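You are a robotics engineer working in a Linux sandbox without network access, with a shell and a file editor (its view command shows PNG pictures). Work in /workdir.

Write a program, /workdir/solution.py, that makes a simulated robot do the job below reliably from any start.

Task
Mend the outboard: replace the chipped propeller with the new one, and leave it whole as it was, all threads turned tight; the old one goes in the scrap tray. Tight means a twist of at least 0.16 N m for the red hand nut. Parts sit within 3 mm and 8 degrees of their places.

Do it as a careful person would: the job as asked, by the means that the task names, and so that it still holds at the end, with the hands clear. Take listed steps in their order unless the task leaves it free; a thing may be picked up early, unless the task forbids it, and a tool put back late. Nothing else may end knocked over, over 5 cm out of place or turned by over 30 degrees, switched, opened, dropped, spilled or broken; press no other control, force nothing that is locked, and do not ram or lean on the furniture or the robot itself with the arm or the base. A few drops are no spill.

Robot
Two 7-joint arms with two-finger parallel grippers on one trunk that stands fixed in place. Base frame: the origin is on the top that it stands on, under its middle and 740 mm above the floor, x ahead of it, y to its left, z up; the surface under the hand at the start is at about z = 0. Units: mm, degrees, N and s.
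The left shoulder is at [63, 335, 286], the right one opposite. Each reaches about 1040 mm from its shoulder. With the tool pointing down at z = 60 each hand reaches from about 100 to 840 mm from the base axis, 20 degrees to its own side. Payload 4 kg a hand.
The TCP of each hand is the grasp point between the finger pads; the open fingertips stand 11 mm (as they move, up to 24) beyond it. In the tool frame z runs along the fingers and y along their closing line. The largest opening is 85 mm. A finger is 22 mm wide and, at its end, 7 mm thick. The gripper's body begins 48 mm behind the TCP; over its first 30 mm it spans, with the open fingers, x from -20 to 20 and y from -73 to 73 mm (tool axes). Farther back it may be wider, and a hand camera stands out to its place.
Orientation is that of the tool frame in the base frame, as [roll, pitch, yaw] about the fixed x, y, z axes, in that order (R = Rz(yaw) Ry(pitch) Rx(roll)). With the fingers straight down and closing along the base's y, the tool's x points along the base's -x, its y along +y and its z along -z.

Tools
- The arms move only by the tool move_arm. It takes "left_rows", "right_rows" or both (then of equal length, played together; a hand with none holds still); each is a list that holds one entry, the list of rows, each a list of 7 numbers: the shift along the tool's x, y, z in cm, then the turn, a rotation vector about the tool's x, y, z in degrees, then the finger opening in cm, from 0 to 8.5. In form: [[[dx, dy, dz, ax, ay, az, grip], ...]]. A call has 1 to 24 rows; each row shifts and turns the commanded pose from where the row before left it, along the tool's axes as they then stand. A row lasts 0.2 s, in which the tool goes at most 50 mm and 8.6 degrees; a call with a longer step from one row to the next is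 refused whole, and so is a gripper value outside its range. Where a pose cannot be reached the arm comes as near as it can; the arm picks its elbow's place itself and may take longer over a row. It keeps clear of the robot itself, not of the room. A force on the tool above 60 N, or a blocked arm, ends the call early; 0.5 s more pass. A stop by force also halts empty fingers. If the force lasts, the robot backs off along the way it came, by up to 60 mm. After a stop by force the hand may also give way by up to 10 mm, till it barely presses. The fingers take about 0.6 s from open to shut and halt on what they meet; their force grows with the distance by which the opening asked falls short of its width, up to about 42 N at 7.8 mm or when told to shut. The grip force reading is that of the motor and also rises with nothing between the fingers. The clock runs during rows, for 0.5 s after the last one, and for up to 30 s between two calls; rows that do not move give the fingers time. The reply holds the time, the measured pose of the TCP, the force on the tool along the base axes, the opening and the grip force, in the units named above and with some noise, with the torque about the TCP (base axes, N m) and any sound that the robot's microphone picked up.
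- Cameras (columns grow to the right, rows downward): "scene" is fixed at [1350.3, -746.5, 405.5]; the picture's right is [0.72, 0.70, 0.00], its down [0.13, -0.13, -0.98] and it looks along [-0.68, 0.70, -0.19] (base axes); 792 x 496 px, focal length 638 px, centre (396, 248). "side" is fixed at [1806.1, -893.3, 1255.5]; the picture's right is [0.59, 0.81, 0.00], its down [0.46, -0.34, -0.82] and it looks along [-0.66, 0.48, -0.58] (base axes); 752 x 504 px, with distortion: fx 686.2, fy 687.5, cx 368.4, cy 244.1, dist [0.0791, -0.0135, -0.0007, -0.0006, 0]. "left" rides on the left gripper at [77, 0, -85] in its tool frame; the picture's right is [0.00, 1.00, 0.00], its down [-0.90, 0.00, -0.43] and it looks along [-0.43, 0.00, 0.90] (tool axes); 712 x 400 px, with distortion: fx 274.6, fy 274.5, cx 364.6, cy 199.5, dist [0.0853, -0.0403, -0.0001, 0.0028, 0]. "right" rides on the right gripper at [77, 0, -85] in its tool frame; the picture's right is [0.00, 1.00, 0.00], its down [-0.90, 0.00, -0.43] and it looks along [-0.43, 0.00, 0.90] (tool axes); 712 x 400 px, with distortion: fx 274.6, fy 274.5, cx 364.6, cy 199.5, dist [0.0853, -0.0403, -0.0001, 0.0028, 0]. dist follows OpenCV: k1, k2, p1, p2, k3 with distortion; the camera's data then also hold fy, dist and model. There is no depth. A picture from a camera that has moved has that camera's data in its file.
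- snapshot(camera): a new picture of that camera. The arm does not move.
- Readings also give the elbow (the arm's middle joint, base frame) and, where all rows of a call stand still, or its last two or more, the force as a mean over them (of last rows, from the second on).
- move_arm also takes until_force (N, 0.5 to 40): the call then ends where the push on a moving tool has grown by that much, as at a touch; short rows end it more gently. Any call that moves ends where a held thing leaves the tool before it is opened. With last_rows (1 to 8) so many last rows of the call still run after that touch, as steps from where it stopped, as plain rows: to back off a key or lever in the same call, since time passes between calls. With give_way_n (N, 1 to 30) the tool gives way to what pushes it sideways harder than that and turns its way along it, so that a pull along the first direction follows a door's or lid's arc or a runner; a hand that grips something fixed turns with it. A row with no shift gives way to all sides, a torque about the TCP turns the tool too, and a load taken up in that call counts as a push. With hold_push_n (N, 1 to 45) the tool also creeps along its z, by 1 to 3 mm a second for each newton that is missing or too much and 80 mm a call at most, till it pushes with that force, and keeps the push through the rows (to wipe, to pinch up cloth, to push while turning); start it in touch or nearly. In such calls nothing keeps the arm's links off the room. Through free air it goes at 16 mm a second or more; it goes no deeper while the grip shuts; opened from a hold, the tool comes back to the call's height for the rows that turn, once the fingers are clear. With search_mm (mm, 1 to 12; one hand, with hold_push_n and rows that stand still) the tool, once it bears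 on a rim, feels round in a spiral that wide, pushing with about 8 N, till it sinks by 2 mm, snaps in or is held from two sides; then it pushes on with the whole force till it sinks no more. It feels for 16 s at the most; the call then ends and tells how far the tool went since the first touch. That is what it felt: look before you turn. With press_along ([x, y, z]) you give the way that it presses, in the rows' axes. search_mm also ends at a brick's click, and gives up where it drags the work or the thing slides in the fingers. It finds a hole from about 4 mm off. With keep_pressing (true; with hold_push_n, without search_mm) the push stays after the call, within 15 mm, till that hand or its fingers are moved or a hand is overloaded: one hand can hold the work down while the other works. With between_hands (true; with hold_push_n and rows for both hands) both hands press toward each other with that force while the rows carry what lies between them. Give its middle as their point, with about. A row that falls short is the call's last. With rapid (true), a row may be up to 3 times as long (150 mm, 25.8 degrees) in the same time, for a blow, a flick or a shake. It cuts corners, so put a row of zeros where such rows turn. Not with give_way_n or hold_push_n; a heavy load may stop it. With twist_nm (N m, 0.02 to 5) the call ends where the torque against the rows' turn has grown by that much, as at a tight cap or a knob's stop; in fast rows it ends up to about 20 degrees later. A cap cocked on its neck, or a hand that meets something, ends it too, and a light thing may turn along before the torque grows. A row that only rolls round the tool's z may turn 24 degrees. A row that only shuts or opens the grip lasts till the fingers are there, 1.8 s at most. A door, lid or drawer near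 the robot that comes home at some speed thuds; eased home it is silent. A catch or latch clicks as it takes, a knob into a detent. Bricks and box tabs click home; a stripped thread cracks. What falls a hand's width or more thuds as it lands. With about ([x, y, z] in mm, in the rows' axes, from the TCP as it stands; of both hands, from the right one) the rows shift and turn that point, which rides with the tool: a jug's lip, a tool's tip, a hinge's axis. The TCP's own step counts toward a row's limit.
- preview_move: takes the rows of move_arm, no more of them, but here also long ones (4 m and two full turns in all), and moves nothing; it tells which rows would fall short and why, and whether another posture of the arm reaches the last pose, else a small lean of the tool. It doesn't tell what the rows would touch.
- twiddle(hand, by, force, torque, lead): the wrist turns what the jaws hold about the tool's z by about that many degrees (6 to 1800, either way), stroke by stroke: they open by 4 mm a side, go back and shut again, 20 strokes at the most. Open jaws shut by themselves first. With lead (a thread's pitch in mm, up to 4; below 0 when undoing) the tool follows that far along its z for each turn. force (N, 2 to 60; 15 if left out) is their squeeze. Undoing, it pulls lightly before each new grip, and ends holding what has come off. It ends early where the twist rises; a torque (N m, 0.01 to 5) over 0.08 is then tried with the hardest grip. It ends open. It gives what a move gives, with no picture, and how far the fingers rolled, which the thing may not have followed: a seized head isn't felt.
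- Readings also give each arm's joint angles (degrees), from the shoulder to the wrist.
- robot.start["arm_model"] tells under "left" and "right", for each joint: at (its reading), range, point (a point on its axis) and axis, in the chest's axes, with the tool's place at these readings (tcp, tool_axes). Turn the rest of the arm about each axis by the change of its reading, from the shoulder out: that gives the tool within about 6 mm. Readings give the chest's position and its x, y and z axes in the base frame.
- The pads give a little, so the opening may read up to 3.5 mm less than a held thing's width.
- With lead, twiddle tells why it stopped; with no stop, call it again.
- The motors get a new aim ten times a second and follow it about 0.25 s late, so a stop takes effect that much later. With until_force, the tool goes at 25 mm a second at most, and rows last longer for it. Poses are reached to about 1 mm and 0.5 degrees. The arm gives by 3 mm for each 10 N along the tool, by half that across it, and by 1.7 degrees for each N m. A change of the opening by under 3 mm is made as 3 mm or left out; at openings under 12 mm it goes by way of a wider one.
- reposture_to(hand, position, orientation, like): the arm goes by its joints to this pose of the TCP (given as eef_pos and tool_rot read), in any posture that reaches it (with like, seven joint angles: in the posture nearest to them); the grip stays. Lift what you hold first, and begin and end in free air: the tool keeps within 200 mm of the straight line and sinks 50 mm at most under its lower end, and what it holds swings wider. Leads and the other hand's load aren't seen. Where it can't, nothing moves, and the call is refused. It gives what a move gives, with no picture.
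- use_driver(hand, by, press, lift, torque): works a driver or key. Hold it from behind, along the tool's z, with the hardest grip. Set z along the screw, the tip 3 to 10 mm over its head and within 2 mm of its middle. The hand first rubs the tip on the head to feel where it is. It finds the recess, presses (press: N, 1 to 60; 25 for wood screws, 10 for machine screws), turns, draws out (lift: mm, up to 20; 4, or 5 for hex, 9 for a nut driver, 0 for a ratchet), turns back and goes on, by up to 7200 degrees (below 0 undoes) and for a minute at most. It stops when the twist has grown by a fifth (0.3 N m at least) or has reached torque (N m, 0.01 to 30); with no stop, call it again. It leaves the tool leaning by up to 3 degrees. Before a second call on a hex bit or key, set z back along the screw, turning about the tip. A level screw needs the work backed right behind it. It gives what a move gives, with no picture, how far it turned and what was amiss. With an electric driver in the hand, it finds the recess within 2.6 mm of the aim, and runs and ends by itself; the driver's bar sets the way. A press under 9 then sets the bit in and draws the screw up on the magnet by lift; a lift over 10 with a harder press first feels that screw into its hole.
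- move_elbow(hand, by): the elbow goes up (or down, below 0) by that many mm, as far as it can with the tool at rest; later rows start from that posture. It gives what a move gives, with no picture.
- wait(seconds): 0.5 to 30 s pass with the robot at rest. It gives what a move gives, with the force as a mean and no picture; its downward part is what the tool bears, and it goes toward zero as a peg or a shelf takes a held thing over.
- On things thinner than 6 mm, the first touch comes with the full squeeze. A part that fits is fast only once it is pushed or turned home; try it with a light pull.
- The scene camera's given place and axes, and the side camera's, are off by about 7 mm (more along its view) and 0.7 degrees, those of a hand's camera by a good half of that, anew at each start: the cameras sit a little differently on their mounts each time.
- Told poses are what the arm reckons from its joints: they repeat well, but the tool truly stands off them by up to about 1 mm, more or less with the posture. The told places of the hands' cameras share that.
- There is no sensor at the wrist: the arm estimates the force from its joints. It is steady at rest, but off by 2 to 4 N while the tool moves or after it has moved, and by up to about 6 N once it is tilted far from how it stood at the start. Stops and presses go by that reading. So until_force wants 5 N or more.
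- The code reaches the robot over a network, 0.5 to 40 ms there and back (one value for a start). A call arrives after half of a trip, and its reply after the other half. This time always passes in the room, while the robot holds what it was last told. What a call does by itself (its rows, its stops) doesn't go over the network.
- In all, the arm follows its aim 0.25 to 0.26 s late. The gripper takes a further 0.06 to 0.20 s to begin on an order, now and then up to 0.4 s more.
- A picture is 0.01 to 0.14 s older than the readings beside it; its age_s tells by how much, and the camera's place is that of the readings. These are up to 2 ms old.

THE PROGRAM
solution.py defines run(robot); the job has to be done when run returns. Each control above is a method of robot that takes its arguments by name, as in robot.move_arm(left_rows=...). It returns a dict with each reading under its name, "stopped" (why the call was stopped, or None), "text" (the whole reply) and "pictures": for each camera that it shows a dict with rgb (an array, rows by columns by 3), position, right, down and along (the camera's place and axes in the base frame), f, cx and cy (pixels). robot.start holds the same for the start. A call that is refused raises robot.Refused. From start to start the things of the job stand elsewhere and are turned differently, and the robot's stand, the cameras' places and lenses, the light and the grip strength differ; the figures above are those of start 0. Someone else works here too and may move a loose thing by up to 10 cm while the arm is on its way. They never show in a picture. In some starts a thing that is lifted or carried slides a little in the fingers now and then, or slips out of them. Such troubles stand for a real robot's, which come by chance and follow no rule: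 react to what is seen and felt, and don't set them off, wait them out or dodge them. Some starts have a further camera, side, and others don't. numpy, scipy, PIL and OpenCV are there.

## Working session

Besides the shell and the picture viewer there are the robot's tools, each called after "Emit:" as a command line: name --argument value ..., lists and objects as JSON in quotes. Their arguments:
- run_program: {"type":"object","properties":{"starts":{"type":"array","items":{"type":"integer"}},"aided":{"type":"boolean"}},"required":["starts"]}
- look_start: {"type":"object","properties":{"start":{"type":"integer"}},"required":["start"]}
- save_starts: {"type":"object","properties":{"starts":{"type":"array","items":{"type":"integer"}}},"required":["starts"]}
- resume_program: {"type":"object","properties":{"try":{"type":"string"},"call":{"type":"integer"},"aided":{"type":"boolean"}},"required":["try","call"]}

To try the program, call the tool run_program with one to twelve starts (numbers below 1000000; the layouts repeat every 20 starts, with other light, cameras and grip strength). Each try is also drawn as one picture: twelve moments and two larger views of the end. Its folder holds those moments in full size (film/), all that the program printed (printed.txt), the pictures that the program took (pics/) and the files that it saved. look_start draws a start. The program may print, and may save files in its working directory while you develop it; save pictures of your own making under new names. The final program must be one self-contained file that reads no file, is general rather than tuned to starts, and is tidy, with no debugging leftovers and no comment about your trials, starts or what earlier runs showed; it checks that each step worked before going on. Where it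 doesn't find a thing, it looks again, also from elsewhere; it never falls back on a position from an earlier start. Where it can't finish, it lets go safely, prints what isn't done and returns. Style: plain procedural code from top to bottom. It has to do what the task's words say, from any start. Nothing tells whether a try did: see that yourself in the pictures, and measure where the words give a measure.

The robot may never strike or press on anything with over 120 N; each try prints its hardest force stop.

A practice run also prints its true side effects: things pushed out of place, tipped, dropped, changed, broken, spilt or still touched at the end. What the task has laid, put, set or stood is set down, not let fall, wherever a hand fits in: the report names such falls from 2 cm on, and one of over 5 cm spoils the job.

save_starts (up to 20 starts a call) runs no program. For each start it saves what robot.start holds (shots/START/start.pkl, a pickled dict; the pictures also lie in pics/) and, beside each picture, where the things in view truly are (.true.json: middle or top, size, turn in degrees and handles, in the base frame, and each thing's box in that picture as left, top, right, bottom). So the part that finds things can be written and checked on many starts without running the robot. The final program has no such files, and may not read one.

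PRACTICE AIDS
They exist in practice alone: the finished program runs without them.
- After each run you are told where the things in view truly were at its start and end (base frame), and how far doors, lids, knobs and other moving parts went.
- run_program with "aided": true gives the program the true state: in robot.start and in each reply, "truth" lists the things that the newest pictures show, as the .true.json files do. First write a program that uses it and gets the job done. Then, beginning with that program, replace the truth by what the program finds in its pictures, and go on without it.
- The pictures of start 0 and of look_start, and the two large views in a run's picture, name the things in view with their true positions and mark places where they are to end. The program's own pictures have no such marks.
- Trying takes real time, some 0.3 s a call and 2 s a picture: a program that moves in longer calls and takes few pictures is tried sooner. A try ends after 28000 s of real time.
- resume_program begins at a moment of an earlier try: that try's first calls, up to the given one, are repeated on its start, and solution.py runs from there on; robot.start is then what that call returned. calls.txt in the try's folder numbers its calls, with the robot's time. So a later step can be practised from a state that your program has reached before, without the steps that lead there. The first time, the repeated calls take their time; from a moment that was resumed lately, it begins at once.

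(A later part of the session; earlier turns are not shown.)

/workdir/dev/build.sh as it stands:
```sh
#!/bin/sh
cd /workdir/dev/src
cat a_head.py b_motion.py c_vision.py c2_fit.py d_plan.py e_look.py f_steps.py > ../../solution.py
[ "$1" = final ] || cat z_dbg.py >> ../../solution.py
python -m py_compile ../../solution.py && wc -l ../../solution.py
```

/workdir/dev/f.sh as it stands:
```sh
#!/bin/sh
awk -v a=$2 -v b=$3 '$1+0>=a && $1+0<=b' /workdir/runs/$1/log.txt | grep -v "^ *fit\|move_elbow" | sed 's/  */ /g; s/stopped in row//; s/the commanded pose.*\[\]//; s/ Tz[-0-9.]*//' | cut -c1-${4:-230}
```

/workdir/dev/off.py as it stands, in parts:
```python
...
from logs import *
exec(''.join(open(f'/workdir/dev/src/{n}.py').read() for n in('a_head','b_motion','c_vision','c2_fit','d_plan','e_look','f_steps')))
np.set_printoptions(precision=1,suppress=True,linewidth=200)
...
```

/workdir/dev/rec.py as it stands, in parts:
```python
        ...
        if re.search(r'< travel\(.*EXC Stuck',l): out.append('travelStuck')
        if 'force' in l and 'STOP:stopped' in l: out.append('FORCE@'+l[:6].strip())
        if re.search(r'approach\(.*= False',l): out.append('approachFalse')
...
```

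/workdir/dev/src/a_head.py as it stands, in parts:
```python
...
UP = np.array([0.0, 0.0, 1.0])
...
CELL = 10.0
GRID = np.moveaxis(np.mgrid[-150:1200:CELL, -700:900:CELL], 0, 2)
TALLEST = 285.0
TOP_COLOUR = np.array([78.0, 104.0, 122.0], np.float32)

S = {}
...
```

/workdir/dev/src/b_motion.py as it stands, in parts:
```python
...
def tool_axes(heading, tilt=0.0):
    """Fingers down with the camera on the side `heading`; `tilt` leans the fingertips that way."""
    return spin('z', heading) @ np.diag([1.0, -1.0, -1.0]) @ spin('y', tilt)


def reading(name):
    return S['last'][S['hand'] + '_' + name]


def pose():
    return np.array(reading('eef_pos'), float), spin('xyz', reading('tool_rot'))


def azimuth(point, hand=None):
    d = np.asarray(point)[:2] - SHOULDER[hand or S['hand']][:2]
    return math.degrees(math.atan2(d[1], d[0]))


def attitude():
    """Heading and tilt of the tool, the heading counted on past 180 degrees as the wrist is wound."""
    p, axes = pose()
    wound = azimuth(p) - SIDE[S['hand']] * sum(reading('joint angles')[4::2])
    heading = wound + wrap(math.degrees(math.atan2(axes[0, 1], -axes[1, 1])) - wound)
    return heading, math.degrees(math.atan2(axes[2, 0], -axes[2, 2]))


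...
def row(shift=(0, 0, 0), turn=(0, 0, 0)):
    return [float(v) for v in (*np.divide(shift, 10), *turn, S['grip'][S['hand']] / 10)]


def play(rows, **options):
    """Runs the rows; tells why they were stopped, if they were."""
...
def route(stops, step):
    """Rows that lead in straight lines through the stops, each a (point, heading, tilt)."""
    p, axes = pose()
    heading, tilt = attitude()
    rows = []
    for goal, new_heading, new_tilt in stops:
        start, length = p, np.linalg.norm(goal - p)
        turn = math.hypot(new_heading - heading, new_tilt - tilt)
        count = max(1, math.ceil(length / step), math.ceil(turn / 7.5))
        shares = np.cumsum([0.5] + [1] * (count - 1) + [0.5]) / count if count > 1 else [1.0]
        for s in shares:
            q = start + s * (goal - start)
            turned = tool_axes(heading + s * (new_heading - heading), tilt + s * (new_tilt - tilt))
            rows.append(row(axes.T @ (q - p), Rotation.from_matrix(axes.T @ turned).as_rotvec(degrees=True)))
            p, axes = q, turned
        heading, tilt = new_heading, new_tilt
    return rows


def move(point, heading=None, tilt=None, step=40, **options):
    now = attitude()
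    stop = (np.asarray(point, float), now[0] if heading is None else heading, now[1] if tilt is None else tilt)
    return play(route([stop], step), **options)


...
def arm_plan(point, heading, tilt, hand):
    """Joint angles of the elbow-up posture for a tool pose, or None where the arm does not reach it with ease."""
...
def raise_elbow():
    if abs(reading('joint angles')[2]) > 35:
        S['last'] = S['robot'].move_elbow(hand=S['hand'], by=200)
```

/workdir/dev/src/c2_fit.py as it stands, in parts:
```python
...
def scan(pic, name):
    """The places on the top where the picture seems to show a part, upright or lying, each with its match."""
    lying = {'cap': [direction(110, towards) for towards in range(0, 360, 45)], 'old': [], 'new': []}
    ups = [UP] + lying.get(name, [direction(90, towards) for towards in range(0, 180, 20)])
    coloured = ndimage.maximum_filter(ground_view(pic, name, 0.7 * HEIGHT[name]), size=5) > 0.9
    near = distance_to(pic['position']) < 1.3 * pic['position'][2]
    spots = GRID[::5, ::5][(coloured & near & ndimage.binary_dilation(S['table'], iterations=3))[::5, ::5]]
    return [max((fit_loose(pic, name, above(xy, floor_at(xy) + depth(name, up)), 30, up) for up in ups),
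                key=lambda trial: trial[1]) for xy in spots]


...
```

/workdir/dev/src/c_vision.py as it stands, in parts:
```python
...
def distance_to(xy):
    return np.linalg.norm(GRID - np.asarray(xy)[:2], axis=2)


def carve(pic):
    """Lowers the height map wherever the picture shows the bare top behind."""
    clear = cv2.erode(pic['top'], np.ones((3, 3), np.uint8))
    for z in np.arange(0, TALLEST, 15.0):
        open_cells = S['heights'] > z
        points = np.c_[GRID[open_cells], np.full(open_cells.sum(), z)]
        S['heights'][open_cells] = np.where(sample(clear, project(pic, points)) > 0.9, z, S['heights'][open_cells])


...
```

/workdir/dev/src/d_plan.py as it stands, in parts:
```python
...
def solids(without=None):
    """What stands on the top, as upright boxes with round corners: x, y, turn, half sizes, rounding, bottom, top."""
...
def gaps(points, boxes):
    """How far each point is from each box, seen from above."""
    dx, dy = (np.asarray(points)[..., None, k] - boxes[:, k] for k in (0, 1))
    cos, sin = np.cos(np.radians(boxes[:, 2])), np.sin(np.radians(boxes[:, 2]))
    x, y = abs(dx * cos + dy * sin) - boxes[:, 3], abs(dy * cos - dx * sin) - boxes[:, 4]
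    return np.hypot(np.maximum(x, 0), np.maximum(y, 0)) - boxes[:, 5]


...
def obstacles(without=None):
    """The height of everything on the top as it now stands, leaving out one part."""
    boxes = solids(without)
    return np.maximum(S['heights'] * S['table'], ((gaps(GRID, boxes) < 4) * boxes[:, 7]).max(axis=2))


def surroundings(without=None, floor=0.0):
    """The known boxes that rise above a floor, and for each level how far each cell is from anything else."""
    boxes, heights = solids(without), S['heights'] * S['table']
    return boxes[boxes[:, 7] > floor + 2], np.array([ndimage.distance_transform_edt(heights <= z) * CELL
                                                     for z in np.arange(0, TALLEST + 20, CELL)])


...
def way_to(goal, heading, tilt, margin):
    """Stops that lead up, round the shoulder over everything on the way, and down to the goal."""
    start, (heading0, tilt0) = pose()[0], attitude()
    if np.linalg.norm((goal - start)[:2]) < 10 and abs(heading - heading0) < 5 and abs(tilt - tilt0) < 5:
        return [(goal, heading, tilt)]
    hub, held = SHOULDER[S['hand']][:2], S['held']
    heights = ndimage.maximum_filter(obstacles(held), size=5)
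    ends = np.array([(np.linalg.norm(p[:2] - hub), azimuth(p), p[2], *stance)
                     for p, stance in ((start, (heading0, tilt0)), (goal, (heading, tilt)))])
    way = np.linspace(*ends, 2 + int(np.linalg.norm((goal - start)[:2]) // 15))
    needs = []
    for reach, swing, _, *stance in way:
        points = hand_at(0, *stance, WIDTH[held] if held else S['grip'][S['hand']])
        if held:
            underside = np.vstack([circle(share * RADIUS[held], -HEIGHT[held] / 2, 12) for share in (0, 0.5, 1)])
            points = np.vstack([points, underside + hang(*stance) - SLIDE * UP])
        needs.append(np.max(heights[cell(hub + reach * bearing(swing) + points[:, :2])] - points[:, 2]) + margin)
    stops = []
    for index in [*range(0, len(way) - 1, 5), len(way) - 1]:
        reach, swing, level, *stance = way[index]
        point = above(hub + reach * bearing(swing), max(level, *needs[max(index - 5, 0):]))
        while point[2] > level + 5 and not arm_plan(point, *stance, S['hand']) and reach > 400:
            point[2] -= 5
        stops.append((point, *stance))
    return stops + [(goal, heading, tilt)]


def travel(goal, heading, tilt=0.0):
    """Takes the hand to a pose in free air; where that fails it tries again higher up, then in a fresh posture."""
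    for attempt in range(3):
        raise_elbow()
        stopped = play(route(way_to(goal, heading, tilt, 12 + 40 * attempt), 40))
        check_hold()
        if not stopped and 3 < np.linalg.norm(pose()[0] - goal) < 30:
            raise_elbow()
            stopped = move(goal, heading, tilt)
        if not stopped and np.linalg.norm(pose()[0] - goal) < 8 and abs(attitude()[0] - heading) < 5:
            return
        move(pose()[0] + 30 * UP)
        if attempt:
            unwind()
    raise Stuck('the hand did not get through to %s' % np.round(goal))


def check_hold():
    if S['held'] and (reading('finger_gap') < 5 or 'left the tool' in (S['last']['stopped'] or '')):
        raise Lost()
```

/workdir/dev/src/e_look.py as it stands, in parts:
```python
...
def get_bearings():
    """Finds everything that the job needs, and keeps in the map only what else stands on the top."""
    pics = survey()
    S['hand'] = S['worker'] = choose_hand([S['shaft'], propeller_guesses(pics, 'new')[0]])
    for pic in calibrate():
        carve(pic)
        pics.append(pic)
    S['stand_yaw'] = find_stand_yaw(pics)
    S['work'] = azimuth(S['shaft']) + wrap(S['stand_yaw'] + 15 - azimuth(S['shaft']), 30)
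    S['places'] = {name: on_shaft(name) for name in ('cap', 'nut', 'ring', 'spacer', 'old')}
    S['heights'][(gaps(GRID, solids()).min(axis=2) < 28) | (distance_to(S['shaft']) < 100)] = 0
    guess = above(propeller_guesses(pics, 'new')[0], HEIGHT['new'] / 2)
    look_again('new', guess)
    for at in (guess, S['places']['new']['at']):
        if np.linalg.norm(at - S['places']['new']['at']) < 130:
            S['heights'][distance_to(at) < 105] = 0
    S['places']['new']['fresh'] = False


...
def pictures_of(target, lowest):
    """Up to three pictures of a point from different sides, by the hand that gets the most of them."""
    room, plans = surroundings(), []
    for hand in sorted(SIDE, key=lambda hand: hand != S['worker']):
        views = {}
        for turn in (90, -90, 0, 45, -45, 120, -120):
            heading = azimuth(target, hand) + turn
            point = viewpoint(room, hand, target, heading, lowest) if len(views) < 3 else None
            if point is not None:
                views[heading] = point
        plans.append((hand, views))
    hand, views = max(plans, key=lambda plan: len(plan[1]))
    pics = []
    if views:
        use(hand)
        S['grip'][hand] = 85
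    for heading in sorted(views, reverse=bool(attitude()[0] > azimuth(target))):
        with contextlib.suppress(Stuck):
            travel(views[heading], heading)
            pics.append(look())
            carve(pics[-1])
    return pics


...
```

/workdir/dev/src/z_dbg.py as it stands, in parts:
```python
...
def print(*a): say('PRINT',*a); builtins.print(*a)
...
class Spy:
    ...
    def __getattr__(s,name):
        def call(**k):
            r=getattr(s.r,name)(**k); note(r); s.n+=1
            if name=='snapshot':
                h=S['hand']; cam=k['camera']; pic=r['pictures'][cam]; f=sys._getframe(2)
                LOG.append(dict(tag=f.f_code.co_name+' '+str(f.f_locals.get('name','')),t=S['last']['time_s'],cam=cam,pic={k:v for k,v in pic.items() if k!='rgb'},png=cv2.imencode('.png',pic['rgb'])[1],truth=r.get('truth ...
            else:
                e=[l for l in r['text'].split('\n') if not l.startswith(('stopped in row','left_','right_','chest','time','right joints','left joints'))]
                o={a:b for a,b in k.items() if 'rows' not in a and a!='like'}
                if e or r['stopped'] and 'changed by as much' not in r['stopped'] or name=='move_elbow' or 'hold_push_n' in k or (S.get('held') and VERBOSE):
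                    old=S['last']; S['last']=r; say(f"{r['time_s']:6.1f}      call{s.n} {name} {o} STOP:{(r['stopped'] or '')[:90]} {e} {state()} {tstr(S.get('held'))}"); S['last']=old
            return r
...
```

```bash
cd /workdir && cp -r dev/src dev/bak/src_030 && python - <<'E'
import re
def sub(f,a,b):
    p='dev/src/'+f; s=open(p).read(); assert s.count(a)==1,(f,a,s.count(a)); open(p,'w').write(s.replace(a,b))
# straighten first
sub('b_motion.py','''    heading, tilt = attitude()
    rows = []
    for goal,''','''    heading, tilt = attitude()
    askew = Rotation.from_matrix(axes.T @ tool_axes(heading, tilt)).as_rotvec(degrees=True)
    count = math.ceil((np.linalg.norm(askew) - 1) / 6)
    rows = [row(turn=askew / count) for _ in range(count)]
    axes = tool_axes(heading, tilt) if rows else axes
    for goal,''')
# carving
sub('c_vision.py','''def carve(pic):
    """Lowers the height map wherever the picture shows the bare top behind."""
    clear = cv2.erode(pic['top'], np.ones((3, 3), np.uint8))
    for z in np.arange(0, TALLEST, 15.0):
        open_cells = S['heights'] > z
''','''def carve(pic, highest=TALLEST):
    """Lowers the height map wherever the picture shows the bare top behind, sparing what is over `highest`."""
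    clear = cv2.erode(pic['top'], np.ones((3, 3), np.uint8))
    for z in np.arange(0, highest, 15.0):
        open_cells = (S['heights'] > z) & (S['heights'] <= highest)
''')
sub('e_look.py',"            carve(pics[-1])\n","            carve(pics[-1], 120)\n")
sub('e_look.py',"""    S['heights'][(gaps(GRID, solids()).min(axis=2) < 28) | (distance_to(S['shaft']) < 100)] = 0
""","""    S['heights'][(gaps(GRID, solids()).min(axis=2) < 28) | (distance_to(S['shaft']) < 100) | ~S['table']] = 0
    S['heights'][ndimage.distance_transform_edt(~S['table']) * CELL > OVERHANG] = WALL
""")
sub('a_head.py',"TALLEST = 285.0\n","TALLEST = 285.0\nWALL, OVERHANG = 310.0, 45.0  # the unknown beyond the top's edge counts as a wall, this far out\n")
sub('d_plan.py',"np.maximum(S['heights'] * S['table'], ((gaps","np.maximum(S['heights'], ((gaps")
sub('d_plan.py','''    boxes, heights = solids(without), S['heights'] * S['table']
    return boxes[boxes[:, 7] > floor + 2], np.array([ndimage.distance_transform_edt(heights <= z) * CELL
                                                     for z in np.arange(0, TALLEST + 20, CELL)])''','''    boxes = solids(without)
    return boxes[boxes[:, 7] > floor + 2], np.array([ndimage.distance_transform_edt(S['heights'] <= z) * CELL
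                                                     for z in np.arange(0, WALL, CELL)])''')
sub('d_plan.py','''    """Stops that lead up, round the shoulder over everything on the way, and down to the goal."""
''','''    """Stops that lead up, round the shoulder over everything on the way, and down to the goal.

    A hand that has to roll far does so upright, as a leaning one would wind its wrist up."""
''')
sub('d_plan.py','''    ends = np.array([(np.linalg.norm(p[:2] - hub), azimuth(p), p[2], *stance)
                     for p, stance in ((start, (heading0, tilt0)), (goal, (heading, tilt)))])
    way = np.linspace(*ends, 2 + int(np.linalg.norm((goal - start)[:2]) // 15))
''','''    ends = [(start, heading0, tilt0), (goal, heading, tilt)]
    if abs(heading - azimuth(goal) - heading0 + azimuth(start)) > 35:
        ends[1:1] = [(p, h, 0) for p, h, t in ends if abs(t) > 10 and arm_plan(p + 50 * UP, h, 0, S['hand'])]
    polar = [(np.linalg.norm(p[:2] - hub), azimuth(p), p[2], h, t) for p, h, t in ends]
    way = [polar[0]]
    for k in range(1, len(ends)):
        way += list(np.linspace(polar[k - 1], polar[k], 6 + 5 * int(math.dist(ends[k - 1][0], ends[k][0]) // 75))[1:])
''')
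sub('d_plan.py',"    for index in [*range(0, len(way) - 1, 5), len(way) - 1]:\n","    for index in range(0, len(way), 5):\n")
sub('d_plan.py','''        stopped = play(route(way_to(goal, heading, tilt, 12 + 40 * attempt), 40))
        check_hold()
        if not stopped and 3 < np.linalg.norm(pose()[0] - goal) < 30:
            raise_elbow()
            stopped = move(goal, heading, tilt)
        if not stopped and np.linalg.norm(pose()[0] - goal) < 8 and abs(attitude()[0] - heading) < 5:
            return
        move(pose()[0] + 30 * UP)
        if attempt:
''','''        stopped = play(route(way_to(goal, heading, tilt, 12 + 40 * attempt), 40))
        check_hold()
        if not stopped and 3 < np.linalg.norm(pose()[0] - goal) < 30:
            raise_elbow()
            stopped = move(goal, heading, tilt, until_force=15)
        short = pose()[0] - goal
        if not stopped and np.linalg.norm(short) < 8 and abs(attitude()[0] - heading) < 5 and reading('elbow')[2] > 330:
            return
        move(pose()[0] + 30 * UP)
        if stopped and np.linalg.norm(short[:2]) < 30:
            break
        if attempt:
''')
sub('c2_fit.py',"ndimage.binary_dilation(S['table'], iterations=3))","ndimage.binary_dilation(S['table'], iterations=2))")
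# debug wrapper
sub('z_dbg.py',"'right joints','left joints'))]","'right joints','left joints','stops so far','hardest press'))]")
E
sed -i "s/if 'force' in l and 'STOP:stopped' in l:/if ('passed its limit' in l or 'blocked' in l) and 'STOP:stopped' in l:/" dev/rec.py
grep -n "S\['heights'\]" dev/src/[a-f]*.py | cut -c1-170
python - <<'E'
import glob,re
# lowest elbow / largest j2 in the nominal runs
m=[]
for f in glob.glob('/workdir/runs/02[0-9]*/log.txt')+glob.glob('/workdir/runs/030*/log.txt'):
    for l in open(f):
        r=re.search(r'< (\w+)\(.* j\[(-?\d+),(-?\d+),(-?\d+)',l)
        if r: m.append((int(r[3]),int(r[4]),r[1],f.split('/')[-2],l[:7]))
m.sort(reverse=True); print([x for x in m if x[2]=='travel'][:25])
E
```

```text
dev/src/c_vision.py:96:        open_cells = (S['heights'] > z) & (S['heights'] <= highest)
dev/src/c_vision.py:98:        S['heights'][open_cells] = np.where(sample(clear, project(pic, points)) > 0.9, z, S['heights'][open_cells])
dev/src/c_vision.py:103:    bare = ndimage.binary_opening(S['heights'] == 0, iterations=2)
dev/src/c_vision.py:117:            if 22 < width < 85 and S['heights'][cell(middle)] > 0 and S['table'][cell(middle)]:
dev/src/d_plan.py:41:    return np.maximum(S['heights'], ((gaps(GRID, boxes) < 4) * boxes[:, 7]).max(axis=2))
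dev/src/d_plan.py:47:    return boxes[boxes[:, 7] > floor + 2], np.array([ndimage.distance_transform_edt(S['heights'] <= z) * CELL
dev/src/e_look.py:102:    S['heights'][(gaps(GRID, solids()).min(axis=2) < 28) | (distance_to(S['shaft']) < 100) | ~S['table']] = 0
dev/src/e_look.py:103:    S['heights'][ndimage.distance_transform_edt(~S['table']) * CELL > OVERHANG] = WALL
dev/src/e_look.py:108:            S['heights'][distance_to(at) < 105] = 0
dev/src/e_look.py:176:        S['heights'][distance_to(at) < WIDTH[name] / 2 + 12] = 0
dev/src/f_steps.py:257:        S['heights'][distance_to(xy) < 45] = 60
[(98, -125, 'travel', '030_start79', ' 862.5 '), (89, -114, 'travel', '030_start79', ' 872.0 '), (82, -72, 'travel', '030_start61', ' 488.0 '), (74, -75, 'travel', '030_start61', '1301.0 '), (74, -83, 'travel', '027_start70', ' 289.2 '), (73, -4, 'travel', '023_start37', ' 292.4 '), (72, 5, 'travel', '026_start37', ' 309.7 '), (71, 80, 'travel', '027_start70', ' 455.1 '), (71, 1, 'travel', '030_start71', ' 717.7 '), (70, 1, 'travel', '023_start31', ' 276.9 '), (70, -1, 'travel', '029_start75', ' 714.3 '), (69, 14, 'travel', '027_start60', ' 775.4 '), (68, 22, 'travel', '030_start60', '1350.6 '), (68, 18, 'travel', '027_start62', ' 467.0 '), (68, 2, 'travel', '022_start23', ' 290.3 '), (68, 0, 'travel', '029_start71', ' 511.0 '), (68, -6, 'travel', '029_start67', ' 585.8 '), (68, -14, 'travel', '027_start67', ' 434.9 '), (67, 5, 'travel', '030_start80', ' 454.6 '), (67, 3, 'travel', '022_start27', ' 277.6 '), (67, 1, 'travel', '022_start25', ' 270.9 '), (67, -3, 'travel', '022_start26', ' 274.9 '), (67, -6, 'travel', '023_start36', ' 276.3 '), (67, -28, 'travel', '023_start36', ' 530.3 '), (66, 10, 'travel', '023_start32', ' 278.6 ')]
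```

```bash
cd /workdir && python - <<'E'
def sub(f,a,b):
    p='dev/src/'+f; s=open(p).read(); assert s.count(a)==1,(f,a,s.count(a)); open(p,'w').write(s.replace(a,b))
sub('e_look.py',"""| (distance_to(S['shaft']) < 100) | ~S['table']] = 0
    S['heights'][ndimage.distance_transform_edt(~S['table']) * CELL > OVERHANG] = WALL
""","""| (distance_to(S['shaft']) < 100)] = 0
    beyond, nearest = ndimage.distance_transform_edt(~ndimage.binary_erosion(S['table']), return_indices=True)
    S['heights'] = np.where(beyond * CELL > OVERHANG, WALL, S['heights'][tuple(nearest)])
""")
sub('a_head.py',"310.0, 45.0","310.0, 55.0")
E
sh dev/build.sh
```

```text
1530 ../../solution.py
```

Emit:
run_program --starts '[100,101,102,103,104,105,106,107,108,109]' --aided true

```text
start 100: the program ran to its end; ended at 602 s after 323 calls; force stops 0; side effects: none; picture: runs/031_start100/film.png
truly, at the start (base frame, mm): new propeller middle [406.0, -156.0, 26.0], turned 26.0 degrees; brass spacer middle [550.0, 30.0, 176.0], turned 0.0 degrees; zinc anode ring middle [550.0, 30.0, 188.0], turned 0.0 degrees; red hand nut middle [550.0, 30.0, 201.0], turned 0.0 degrees; black cone cap middle [550.0, 30.0, 225.0], turned 0.0 degrees; chipped propeller middle [554.0, 16.0, 144.0], turned 0.0 degrees; scrap tray top [825.0, -54.0, 4.0], turned -31.0 degrees; gear oil bottle middle [370.0, 410.0, 96.0], turned 0.0 degrees
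truly, at the end (base frame, mm): new propeller middle [553.0, 17.0, 144.0], turned 0.0 degrees; brass spacer middle [550.0, 31.0, 176.0], turned 31.0 degrees; zinc anode ring middle [550.0, 30.0, 188.0], turned 1.0 degrees; red hand nut middle [550.0, 30.0, 201.0], turned -60.0 degrees; black cone cap middle [550.0, 30.0, 225.0], turned -61.0 degrees; chipped propeller middle [819.0, -68.0, 30.0], turned -25.0 degrees; scrap tray top [825.0, -54.0, 4.0], turned -31.0 degrees; gear oil bottle middle [370.0, 410.0, 96.0], turned 0.0 degrees; marine grease tub middle [250.0, 390.0, 40.0], turned 0.0 degrees
The outboard is mended.

start 101: the program ran to its end; ended at 612 s after 334 calls; force stops 0; side effects: none; picture: runs/031_start101/film.png
truly, at the start (base frame, mm): new propeller middle [501.0, 402.0, 26.0], turned 45.0 degrees; brass spacer middle [330.0, 150.0, 176.0], turned -90.0 degrees; zinc anode ring middle [330.0, 150.0, 188.0], turned -90.0 degrees; red hand nut middle [330.0, 150.0, 201.0], turned -90.0 degrees; black cone cap middle [330.0, 150.0, 225.0], turned -90.0 degrees; chipped propeller middle [316.0, 146.0, 144.0], turned -90.0 degrees; scrap tray top [300.0, -108.0, 4.0], turned -83.0 degrees; leaflet middle [649.0, -117.0, 133.0], turned -88.0 degrees
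truly, at the end (base frame, mm): new propeller middle [339.0, 140.0, 144.0], turned 30.0 degrees; brass spacer middle [330.0, 150.0, 176.0], turned -30.0 degrees; zinc anode ring middle [330.0, 151.0, 188.0], turned -90.0 degrees; red hand nut middle [330.0, 150.0, 201.0], turned 180.0 degrees; black cone cap middle [330.0, 150.0, 225.0], turned -91.0 degrees; chipped propeller middle [285.0, -105.0, 30.0], turned -106.0 degrees; scrap tray top [300.0, -108.0, 4.0], turned -83.0 degrees
The outboard is mended.

start 102: the program ran to its end; ended at 384 s after 171 calls; force stops 0; side effects: none; picture: runs/031_start102/film.png
truly, at the start (base frame, mm): new propeller middle [408.0, -108.0, 26.0], turned -79.0 degrees; brass spacer middle [600.0, -20.0, 176.0], turned 0.0 degrees; zinc anode ring middle [600.0, -20.0, 188.0], turned 0.0 degrees; red hand nut middle [600.0, -20.0, 201.0], turned 0.0 degrees; black cone cap middle [600.0, -20.0, 225.0], turned 0.0 degrees; chipped propeller middle [604.0, -34.0, 144.0], turned 0.0 degrees; scrap tray top [848.0, -92.0, 4.0], turned -6.0 degrees; gear oil bottle middle [420.0, 360.0, 96.0], turned 0.0 degrees; peg basket middle [240.0, -280.0, 20.0], turned -9.0 degrees; marine grease tub middle [300.0, 340.0, 40.0], turned 0.0 degrees
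truly, at the end (base frame, mm): new propeller middle [408.0, -108.0, 26.0], turned -79.0 degrees; brass spacer middle [600.0, -20.0, 176.0], turned 0.0 degrees; zinc anode ring middle [600.0, -20.0, 188.0], turned 0.0 degrees; red hand nut middle [400.0, 110.0, 8.0], turned 66.0 degrees; black cone cap middle [380.0, 30.0, 15.0], turned 2.0 degrees; chipped propeller middle [604.0, -34.0, 144.0], turned 0.0 degrees; scrap tray top [848.0, -92.0, 4.0], turned -6.0 degrees; gear oil bottle middle [420.0, 360.0, 96.0], turned 0.0 degrees; marine grease tub middle [300.0, 340.0, 40.0], turned 0.0 degrees
Stopped: it found no way there; nothing moved
Not done: take off the hand nut; take off the anode ring; take off the spacer; scrap the chipped propeller; put on the new propeller; put on the spacer; put on the anode ring; align the new propeller; screw on the hand nut; press on the cone cap

start 103: the program ran to its end; ended at 622 s after 323 calls; force stops 0; side effects: none; picture: runs/031_start103/film.png
truly, at the start (base frame, mm): new propeller middle [204.0, 96.0, 26.0], turned 25.0 degrees; brass spacer middle [550.0, 30.0, 176.0], turned 0.0 degrees; zinc anode ring middle [550.0, 30.0, 188.0], turned 0.0 degrees; red hand nut middle [550.0, 30.0, 201.0], turned 0.0 degrees; black cone cap middle [550.0, 30.0, 225.0], turned 0.0 degrees; chipped propeller middle [554.0, 16.0, 144.0], turned 0.0 degrees; scrap tray top [832.0, 30.0, 4.0], turned -5.0 degrees; gear oil bottle middle [370.0, 410.0, 96.0], turned 0.0 degrees; peg basket middle [190.0, -230.0, 20.0], turned -9.0 degrees; marine grease tub middle [250.0, 390.0, 40.0], turned 0.0 degrees
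truly, at the end (base frame, mm): new propeller middle [554.0, 17.0, 144.0], turned 0.0 degrees; brass spacer middle [551.0, 30.0, 176.0], turned 0.0 degrees; zinc anode ring middle [550.0, 29.0, 188.0], turned 30.0 degrees; red hand nut middle [550.0, 30.0, 201.0], turned -27.0 degrees; black cone cap middle [550.0, 30.0, 225.0], turned 30.0 degrees; chipped propeller middle [827.0, 15.0, 30.0], turned -20.0 degrees; scrap tray top [832.0, 30.0, 4.0], turned -5.0 degrees; gear oil bottle middle [370.0, 410.0, 96.0], turned 0.0 degrees; marine grease tub middle [250.0, 390.0, 40.0], turned 0.0 degrees
The outboard is mended.

start 104: the program ran to its end; ended at 580 s after 328 calls; force stops 0; side effects: none; picture: runs/031_start104/film.png
truly, at the start (base frame, mm): new propeller middle [247.0, 571.0, 26.0], turned -144.0 degrees; brass spacer middle [230.0, 250.0, 176.0], turned -90.0 degrees; zinc anode ring middle [230.0, 250.0, 188.0], turned -90.0 degrees; red hand nut middle [230.0, 250.0, 201.0], turned -90.0 degrees; black cone cap middle [230.0, 250.0, 225.0], turned -90.0 degrees; chipped propeller middle [216.0, 246.0, 144.0], turned -90.0 degrees; scrap tray top [231.0, 9.0, 4.0], turned -94.0 degrees; leaflet middle [545.0, -116.0, 133.0], turned -86.0 degrees; gear oil bottle middle [610.0, 430.0, 96.0], turned -90.0 degrees
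truly, at the end (base frame, mm): new propeller middle [233.0, 264.0, 144.0], turned 150.0 degrees; brass spacer middle [230.0, 251.0, 176.0], turned -90.0 degrees; zinc anode ring middle [230.0, 251.0, 188.0], turned -90.0 degrees; red hand nut middle [230.0, 250.0, 201.0], turned -170.0 degrees; black cone cap middle [230.0, 250.0, 225.0], turned -149.0 degrees; chipped propeller middle [223.0, 18.0, 30.0], turned -137.0 degrees; scrap tray top [231.0, 9.0, 4.0], turned -94.0 degrees
The outboard is mended.

start 105: the program ran to its end; ended at 605 s after 317 calls; force stops 0; side effects: none; picture: runs/031_start105/film.png
truly, at the start (base frame, mm): new propeller middle [340.0, -63.0, 26.0], turned -108.0 degrees; brass spacer middle [550.0, -70.0, 176.0], turned 0.0 degrees; zinc anode ring middle [550.0, -70.0, 188.0], turned 0.0 degrees; red hand nut middle [550.0, -70.0, 201.0], turned 0.0 degrees; black cone cap middle [550.0, -70.0, 225.0], turned 0.0 degrees; chipped propeller middle [554.0, -84.0, 144.0], turned 0.0 degrees; scrap tray top [868.0, -115.0, 4.0], turned 32.0 degrees; gear oil bottle middle [370.0, 310.0, 96.0], turned 0.0 degrees; marine grease tub middle [250.0, 290.0, 40.0], turned 0.0 degrees
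truly, at the end (base frame, mm): new propeller middle [537.0, -66.0, 144.0], turned -120.0 degrees; brass spacer middle [550.0, -70.0, 176.0], turned 0.0 degrees; zinc anode ring middle [550.0, -70.0, 188.0], turned 30.0 degrees; red hand nut middle [550.0, -70.0, 201.0], turned -119.0 degrees; black cone cap middle [550.0, -70.0, 225.0], turned -1.0 degrees; chipped propeller middle [868.0, -128.0, 30.0], turned 0.0 degrees; scrap tray top [868.0, -115.0, 4.0], turned 32.0 degrees; gear oil bottle middle [370.0, 310.0, 96.0], turned 0.0 degrees
The outboard is mended.

start 106: the program ran to its end; ended at 600 s after 325 calls; force stops 0; side effects: none; picture: runs/031_start106/film.png
truly, at the start (base frame, mm): new propeller middle [250.0, -63.0, 26.0], turned -46.0 degrees; brass spacer middle [600.0, -70.0, 176.0], turned 0.0 degrees; zinc anode ring middle [600.0, -70.0, 188.0], turned 0.0 degrees; red hand nut middle [600.0, -70.0, 201.0], turned 0.0 degrees; black cone cap middle [600.0, -70.0, 225.0], turned 0.0 degrees; chipped propeller middle [604.0, -84.0, 144.0], turned 0.0 degrees; scrap tray top [912.0, -170.0, 4.0], turned -1.0 degrees; gear oil bottle middle [420.0, 310.0, 96.0], turned 0.0 degrees; marine grease tub middle [300.0, 290.0, 40.0], turned 0.0 degrees
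truly, at the end (base frame, mm): new propeller middle [586.0, -67.0, 144.0], turned -119.0 degrees; brass spacer middle [600.0, -70.0, 176.0], turned 0.0 degrees; zinc anode ring middle [599.0, -70.0, 188.0], turned 0.0 degrees; red hand nut middle [600.0, -70.0, 201.0], turned -28.0 degrees; black cone cap middle [600.0, -70.0, 225.0], turned 59.0 degrees; chipped propeller middle [915.0, -179.0, 30.0], turned -5.0 degrees; scrap tray top [912.0, -170.0, 4.0], turned -1.0 degrees; gear oil bottle middle [420.0, 310.0, 96.0], turned 0.0 degrees; marine grease tub middle [300.0, 290.0, 40.0], turned 0.0 degrees
The outboard is mended.

start 107: the program ran to its end; ended at 680 s after 356 calls; force stops 0; side effects: none; picture: runs/031_start107/film.png
truly, at the start (base frame, mm): new propeller middle [405.0, -59.0, 26.0], turned -166.0 degrees; brass spacer middle [600.0, -20.0, 176.0], turned 0.0 degrees; zinc anode ring middle [600.0, -20.0, 188.0], turned 0.0 degrees; red hand nut middle [600.0, -20.0, 201.0], turned 0.0 degrees; black cone cap middle [600.0, -20.0, 225.0], turned 0.0 degrees; chipped propeller middle [604.0, -34.0, 144.0], turned 0.0 degrees; scrap tray top [880.0, -99.0, 4.0], turned 20.0 degrees; peg basket middle [240.0, -280.0, 20.0], turned -9.0 degrees; gear oil bottle middle [420.0, 360.0, 96.0], turned 0.0 degrees; marine grease tub middle [300.0, 340.0, 40.0], turned 0.0 degrees
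truly, at the end (base frame, mm): new propeller middle [610.0, -10.0, 144.0], turned 119.0 degrees; brass spacer middle [600.0, -20.0, 176.0], turned 1.0 degrees; zinc anode ring middle [600.0, -19.0, 188.0], turned 0.0 degrees; red hand nut middle [600.0, -20.0, 201.0], turned -101.0 degrees; black cone cap middle [600.0, -20.0, 225.0], turned 28.0 degrees; chipped propeller middle [883.0, -112.0, 30.0], turned 0.0 degrees; scrap tray top [880.0, -99.0, 4.0], turned 20.0 degrees; gear oil bottle middle [420.0, 360.0, 96.0], turned 0.0 degrees; marine grease tub middle [300.0, 340.0, 40.0], turned 0.0 degrees
The outboard is mended.

start 108: the program ran to its end; ended at 670 s after 341 calls; force stops 0; side effects: none; picture: runs/031_start108/film.png
truly, at the start (base frame, mm): new propeller middle [351.0, -61.0, 26.0], turned 150.0 degrees; brass spacer middle [600.0, -20.0, 176.0], turned 0.0 degrees; zinc anode ring middle [600.0, -20.0, 188.0], turned 0.0 degrees; red hand nut middle [600.0, -20.0, 201.0], turned 0.0 degrees; black cone cap middle [600.0, -20.0, 225.0], turned 0.0 degrees; chipped propeller middle [604.0, -34.0, 144.0], turned 0.0 degrees; scrap tray top [820.0, -121.0, 4.0], turned -15.0 degrees; peg basket middle [240.0, -280.0, 20.0], turned -9.0 degrees; gear oil bottle middle [420.0, 360.0, 96.0], turned 0.0 degrees; marine grease tub middle [300.0, 340.0, 40.0], turned 0.0 degrees
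truly, at the end (base frame, mm): new propeller middle [610.0, -10.0, 144.0], turned 121.0 degrees; brass spacer middle [599.0, -20.0, 176.0], turned 0.0 degrees; zinc anode ring middle [599.0, -20.0, 188.0], turned -3.0 degrees; red hand nut middle [600.0, -20.0, 201.0], turned -89.0 degrees; black cone cap middle [600.0, -20.0, 225.0], turned 31.0 degrees; chipped propeller middle [823.0, -136.0, 30.0], turned 0.0 degrees; scrap tray top [820.0, -121.0, 4.0], turned -15.0 degrees; gear oil bottle middle [420.0, 360.0, 96.0], turned 0.0 degrees; marine grease tub middle [300.0, 340.0, 40.0], turned 0.0 degrees
The outboard is mended.

start 109: the program ran to its end; ended at 623 s after 333 calls; force stops 0; side effects: none; picture: runs/031_start109/film.png
truly, at the start (base frame, mm): new propeller middle [436.0, 431.0, 26.0], turned 56.0 degrees; brass spacer middle [330.0, 150.0, 176.0], turned -90.0 degrees; zinc anode ring middle [330.0, 150.0, 188.0], turned -90.0 degrees; red hand nut middle [330.0, 150.0, 201.0], turned -90.0 degrees; black cone cap middle [330.0, 150.0, 225.0], turned -90.0 degrees; chipped propeller middle [316.0, 146.0, 144.0], turned -90.0 degrees; scrap tray top [339.0, -80.0, 4.0], turned -87.0 degrees
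truly, at the end (base frame, mm): new propeller middle [341.0, 140.0, 144.0], turned 30.0 degrees; brass spacer middle [331.0, 150.0, 176.0], turned -30.0 degrees; zinc anode ring middle [330.0, 150.0, 188.0], turned -30.0 degrees; red hand nut middle [330.0, 150.0, 201.0], turned 0.0 degrees; black cone cap middle [330.0, 150.0, 225.0], turned 0.0 degrees; chipped propeller middle [326.0, -80.0, 30.0], turned -101.0 degrees; scrap tray top [339.0, -80.0, 4.0], turned -87.0 degrees
The outboard is mended.
```

```bash
cd /workdir; python dev/rec.py 031; sh dev/f.sh 031_start102 165 400 250
```

```text
031_start100 OK [t0 m.47]
031_start101 OK [t0 m.48]
031_start102 FAIL [t0 m.49] 
   !! PRINT Stopped: it found no way there; nothing moved
031_start103 OK [t0 m.49]
031_start104 OK [t0 m.48]
031_start105 OK [t0 m.50]
031_start106 OK [t0 m.46]
031_start107 OK [t0 m.34 ERR86] approachFalse [t0 m.50]
031_start108 OK [t0 m.47] approachFalse [t0 m.50]
031_start109 OK [t0 m.45]
 176.0 call73 move_arm {} STOP: ['right hand out of reach, approached as far as the arm can: row 6 (row 6: joint 7 at its end (1 is at the shoulder); short by 1.0 mm and 4.0 degrees)'] r [600.3,-19.7,220.7] [56,0] F[0.8,3.6,0.2] gap33.2 j[10,75,-108,
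 188.7 call78 move_arm {} STOP: ['right hand out of reach, approached as far as the arm can: row 6 (row 6: joint 7 at its end (1 is at the shoulder); short by 0.0 mm and 4.0 degrees)'] r [600.3,-20.2,223.1] [56,0] F[3.8,0.6,2.5] gap34.1 j[11,76,-112,
 201.5 call83 move_arm {} STOP: ['right hand out of reach, approached as far as the arm can: row 6 (row 6: joint 6, 7 at its end (1 is at the shoulder); short by 1.0 mm and 4.0 degrees)'] r [600.5,-19.9,222.8] [57,0] F[6.0,4.8,-0.3] gap33.2 j[12,78,-
 214.2 call89 move_arm {} STOP: ['right hand out of reach, approached as far as the arm can: row 6 (row 6: joint 7 at its end (1 is at the shoulder); short by 0.0 mm and 4.0 degrees)'] r [600.2,-20.2,222.8] [56,0] F[1.0,-1.2,-0.3] gap33.7 j[11,76,-11
 226.3 call94 move_arm {} STOP: ['right hand out of reach, approached as far as the arm can: row 6 (row 6: joint 7 at its end (1 is at the shoulder); short by 1.0 mm and 4.0 degrees)'] r [600.2,-20.4,223.2] [56,0] F[1.8,1.2,1.8] gap34.1 j[10,75,-108,
 238.3 call99 move_arm {} STOP: ['right hand out of reach, approached as far as the arm can: row 6 (row 6: joint 6, 7 at its end (1 is at the shoulder); short by 1.0 mm and 4.0 degrees)'] r [600.4,-19.5,224.8] [56,0] F[7.1,6.0,0.2] gap32.8 j[12,77,-1
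 251.1 call104 move_arm {} STOP: ['right hand out of reach, approached as far as the arm can: row 6 (row 6: joint 7 at its end (1 is at the shoulder); short by 2.0 mm and 4.0 degrees)'] r [600.2,-20.0,224.8] [56,0] F[4.9,3.9,0.5] gap34.1 j[10,74,-107
 265.0 call110 move_arm {} STOP: ['right hand out of reach, approached as far as the arm can: row 6 (row 6: joint 7 at its end (1 is at the shoulder); short by 2.0 mm and 4.0 degrees)'] r [600.0,-20.9,227.2] [56,0] F[-2.1,1.2,3.4] gap33.7 j[10,74,-10
 279.3 call116 move_arm {} STOP: ['right hand out of reach, approached as far as the arm can: row 6 (row 6: joint 6, 7 at its end (1 is at the shoulder); short by 1.0 mm and 4.0 degrees)'] r [600.7,-19.4,226.4] [56,0] F[6.4,4.4,1.0] gap33.2 j[12,77,-
 293.2 call122 move_arm {} STOP: ['right hand out of reach, approached as far as the arm can: row 6 (row 6: joint 6, 7 at its end (1 is at the shoulder); short by 2.0 mm and 4.0 degrees)'] r [600.5,-20.0,228.0] [56,1] F[7.1,4.1,-0.3] gap34.1 j[12,77,
 307.2 call128 move_arm {} STOP: ['right hand out of reach, approached as far as the arm can: row 6 (row 6: joint 6, 7 at its end (1 is at the shoulder); short by 2.0 mm and 4.0 degrees)'] r [600.1,-20.2,227.5] [56,0] F[5.3,1.8,0.7] gap33.2 j[12,77,-
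 320.8 call134 move_arm {} STOP: ['right hand out of reach, approached as far as the arm can: row 6 (row 6: joint 6, 7 at its end (1 is at the shoulder); short by 2.0 mm and 4.0 degrees)'] r [600.2,-20.1,227.4] [56,1] F[5.8,3.5,1.9] gap33.7 j[12,77,-
 335.0 call141 move_arm {} STOP: ['right hand out of reach, approached as far as the arm can: row 6 (row 6: joint 6, 7 at its end (1 is at the shoulder); short by 0.0 mm and 4.0 degrees)'] r [600.7,-19.5,228.3] [56,1] F[7.7,2.9,0.7] gap34.1 j[11,76,-
 350.0 call147 move_arm {} STOP: ['right hand out of reach, approached as far as the arm can: row 6 (row 6: joint 6, 7 at its end (1 is at the shoulder); short by 1.0 mm and 4.0 degrees)'] r [600.1,-20.0,227.5] [57,1] F[5.2,3.6,0.7] gap32.8 j[12,77,-
 351.5 < unscrew() = None | r [600.2,-20.1,231.4] [57,0] F[7.5,5.0,-4.1] gap32.8 j[12,76,-115,47,-83,-117,176] 
 352.2 < shut_on(nut) = None | r [600.2,-20.1,231.5] [57,0] F[7.5,5.0,-3.9] gap32.8 j[12,76,-115,47,-83,-117,176] T[600.0,-20.0,215.0] y71.0 t0
 353.1 call150 move_arm {} STOP: ['right hand out of reach, approached as far as the arm can: row 2 (row 2: joint 6, 7 at its end (1 is at the shoulder); short by 14.0 mm and 0.0 degrees)'] r [599.9,-20.0,238.7] [56,1] F[9.5,6.2,-3.2] gap32.8 j[12,76
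 353.1 < take_off(nut 0.00) = None | r [599.9,-20.0,238.7] [56,1] F[9.5,6.2,-3.2] gap32.8 j[12,76,-115,47,-83,-117,176] T[599.0,-20.0,222.0] y70.0 t1
 353.1 < parking_spot(nut 0) = ([400.0, 110.0] 52.31) | T[599.0,-20.0,222.0] y70.0 t1
 354.9 call152 move_arm {} STOP: ['right hand out of reach, approached as far as the arm can: row 1 (row 1: joint 6, 7 at its end (1 is at the shoulder); short by 12.0 mm and 0.0 degrees)'] r [595.4,-21.9,251.0] [56,1] F[1.2,-0.7,1.2] gap32.8 j[12,74
 355.6 call153 move_arm {} STOP: ['right hand out of reach, approached as far as the arm can: row 1 (row 1: joint 6, 7 at its end (1 is at the shoulder); short by 21.0 mm and 0.0 degrees)'] r [593.6,-21.8,261.0] [56,1] F[0.6,-1.6,0.6] gap32.8 j[12,73
 357.4 call155 move_arm {} STOP: ['right hand out of reach, approached as far as the arm can: row 2 (row 2: joint 6, 7 at its end (1 is at the shoulder); short by 21.0 mm and 0.0 degrees)'] r [592.5,-22.3,270.7] [55,1] F[0.5,-1.3,-0.4] gap32.8 j[11,7
 358.1 call156 move_arm {} STOP: ['right hand out of reach, approached as far as the arm can: row 1 (row 1: joint 6, 7 at its end (1 is at the shoulder); short by 21.0 mm and 0.0 degrees)'] r [590.2,-22.1,279.9] [55,1] F[0.8,-1.7,0.6] gap32.8 j[12,70
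 358.9 call157 move_arm {} STOP: ['right hand out of reach, approached as far as the arm can: row 1 (row 1: joint 6, 7 at its end (1 is at the shoulder); short by 9.0 mm and 0.0 degrees)'] r [588.8,-22.2,288.4] [55,2] F[1.5,-1.6,0.9] gap32.8 j[12,70,
 358.9 < swing_to([423.2, -119.1, 420.0] 30.14) = EXC Refused it found no way there; nothing moved | r [588.8,-22.2,288.4] [55,2] F[1.5,-1.6,0.9] gap32.8 j[12,70,-112,44,-90,-118,176] T[588.0,-22.0,272.0] y69.0 t1
 358.9 < unwind() = EXC Refused it found no way there; nothing moved | r [588.8,-22.2,288.4] [55,2] F[1.5,-1.6,0.9] gap32.8 j[12,70,-112,44,-90,-118,176] T[588.0,-22.0,272.0] y69.0 t1
 358.9 < travel([400.2, 110.3, 134.4] 52.31 0) = EXC Refused it found no way there; nothing moved | r [588.8,-22.2,288.4] [55,2] F[1.5,-1.6,0.9] gap32.8 j[12,70,-112,44,-90,-118,176] T[588.0,-22.0,272.0] y69.0 t1
 358.9 < park(nut) = EXC Refused it found no way there; nothing moved | r [588.8,-22.2,288.4] [55,2] F[1.5,-1.6,0.9] gap32.8 j[12,70,-112,44,-90,-118,176] T[588.0,-22.0,272.0] y69.0 t1
 358.9 < set_aside(nut) = EXC Refused it found no way there; nothing moved | r [588.8,-22.2,288.4] [55,2] F[1.5,-1.6,0.9] gap32.8 j[12,70,-112,44,-90,-118,176] T[588.0,-22.0,272.0] y69.0 t1
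 358.9 < parking_spot(nut 0) = ([400.0, 110.0] 52.31) | T[588.0,-22.0,272.0] y69.0 t1
 363.1 < travel([400.2, 110.3, 134.4] 52.31 0) = None | r [400.8,110.1,133.1] [52,0] F[1.8,-1.2,0.6] gap32.8 j[21,74,-91,76,-105,-96,135] T[400.0,110.0,117.0] y66.0 t0
 368.2 < lower(24.40) = 0.10 | r [400.4,110.8,24.5] [52,0] F[2.3,-1.0,1.2] gap32.8 j[20,83,-86,81,-98,-87,132] T[400.0,110.0,8.0] y66.0 t0
 370.2 < release(nut {at=[400.0, 110.0, 8.1] up=[0.0, 0.0, 1.0] yaw=7.31}) = None | r [400.6,110.4,79.5] [52,0] F[1.4,-0.5,0.1] gap58.1 j[20,78,-88,79,-102,-90,134] T[400.0,110.0,8.0] y66.0 t0
 370.2 < park(nut) = None | r [400.6,110.4,79.5] [52,0] F[1.4,-0.5,0.1] gap58.1 j[20,78,-88,79,-102,-90,134] T[400.0,110.0,8.0] y66.0 t0
 384.4 < travel([300.0, -380.0, 480.0] -90.00) = None | r [298.1,-380.1,478.3] [-90,0] F[1.9,-0.5,0.4] gap85.1 j[-112,16,-124,81,-166,-108,82] 
```

```bash
cd /workdir && sh dev/f.sh 031_start102 120 176 400 | cut -c1-400; echo; sh dev/f.sh 031_start107 150 230 300 | grep -v "^.*fit"
```

```text
 130.0 < travel([600.5, -20.6, 273.1] -75.00 0.00) = None | r [600.1,-21.2,272.4] [-75,0] F[0.7,-2.0,-0.3] gap58.1 j[20,50,-32,40,-156,-94,65] 
 135.0 < reach_shaft(nut -75.00) = None | r [600.5,-20.2,218.4] [-75,0] F[0.8,-0.7,0.8] gap58.1 j[18,51,-33,49,-155,-85,63] T[600.0,-20.0,201.0] y0.0 t0
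 139.7 call58 move_arm {} STOP: ['right hand out of reach, approached as far as the arm can: row 6 (row 6: joint 7 at its end (1 is at the shoulder); short by 1.0 mm and 4.0 degrees)'] r [600.3,-20.1,218.8] [56,0] F[0.2,-0.4,2.3] gap32.8 j[11,75,-108,48,-89,-113,175] 
 150.8 call63 move_arm {} STOP: ['right hand out of reach, approached as far as the arm can: row 6 (row 6: joint 7 at its end (1 is at the shoulder); short by 1.0 mm and 4.0 degrees)'] r [600.2,-20.0,218.9] [57,0] F[0.6,2.3,0.4] gap34.1 j[10,75,-108,48,-90,-113,176] 
 163.4 call68 move_arm {} STOP: ['right hand out of reach, approached as far as the arm can: row 6 (row 6: joint 7 at its end (1 is at the shoulder); short by 2.0 mm and 4.0 degrees)'] r [600.4,-19.9,220.8] [56,0] F[-1.1,5.4,0.2] gap33.7 j[10,74,-107,48,-91,-112,175] 
 176.0 call73 move_arm {} STOP: ['right hand out of reach, approached as far as the arm can: row 6 (row 6: joint 7 at its end (1 is at the shoulder); short by 1.0 mm and 4.0 degrees)'] r [600.3,-19.7,220.7] [56,0] F[0.8,3.6,0.2] gap33.2 j[10,75,-108,48,-89,-113,175] 

 151.5 < reach_shaft(nut -75.00) = None | r [600.3,-19.4,217.6] [-75,0] F[-0.2,-0.9,0.1] gap58.0 j[36,48,17,51,-13,83,-98] T[600.0,-20.0,201.0] y0.0 t0
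```

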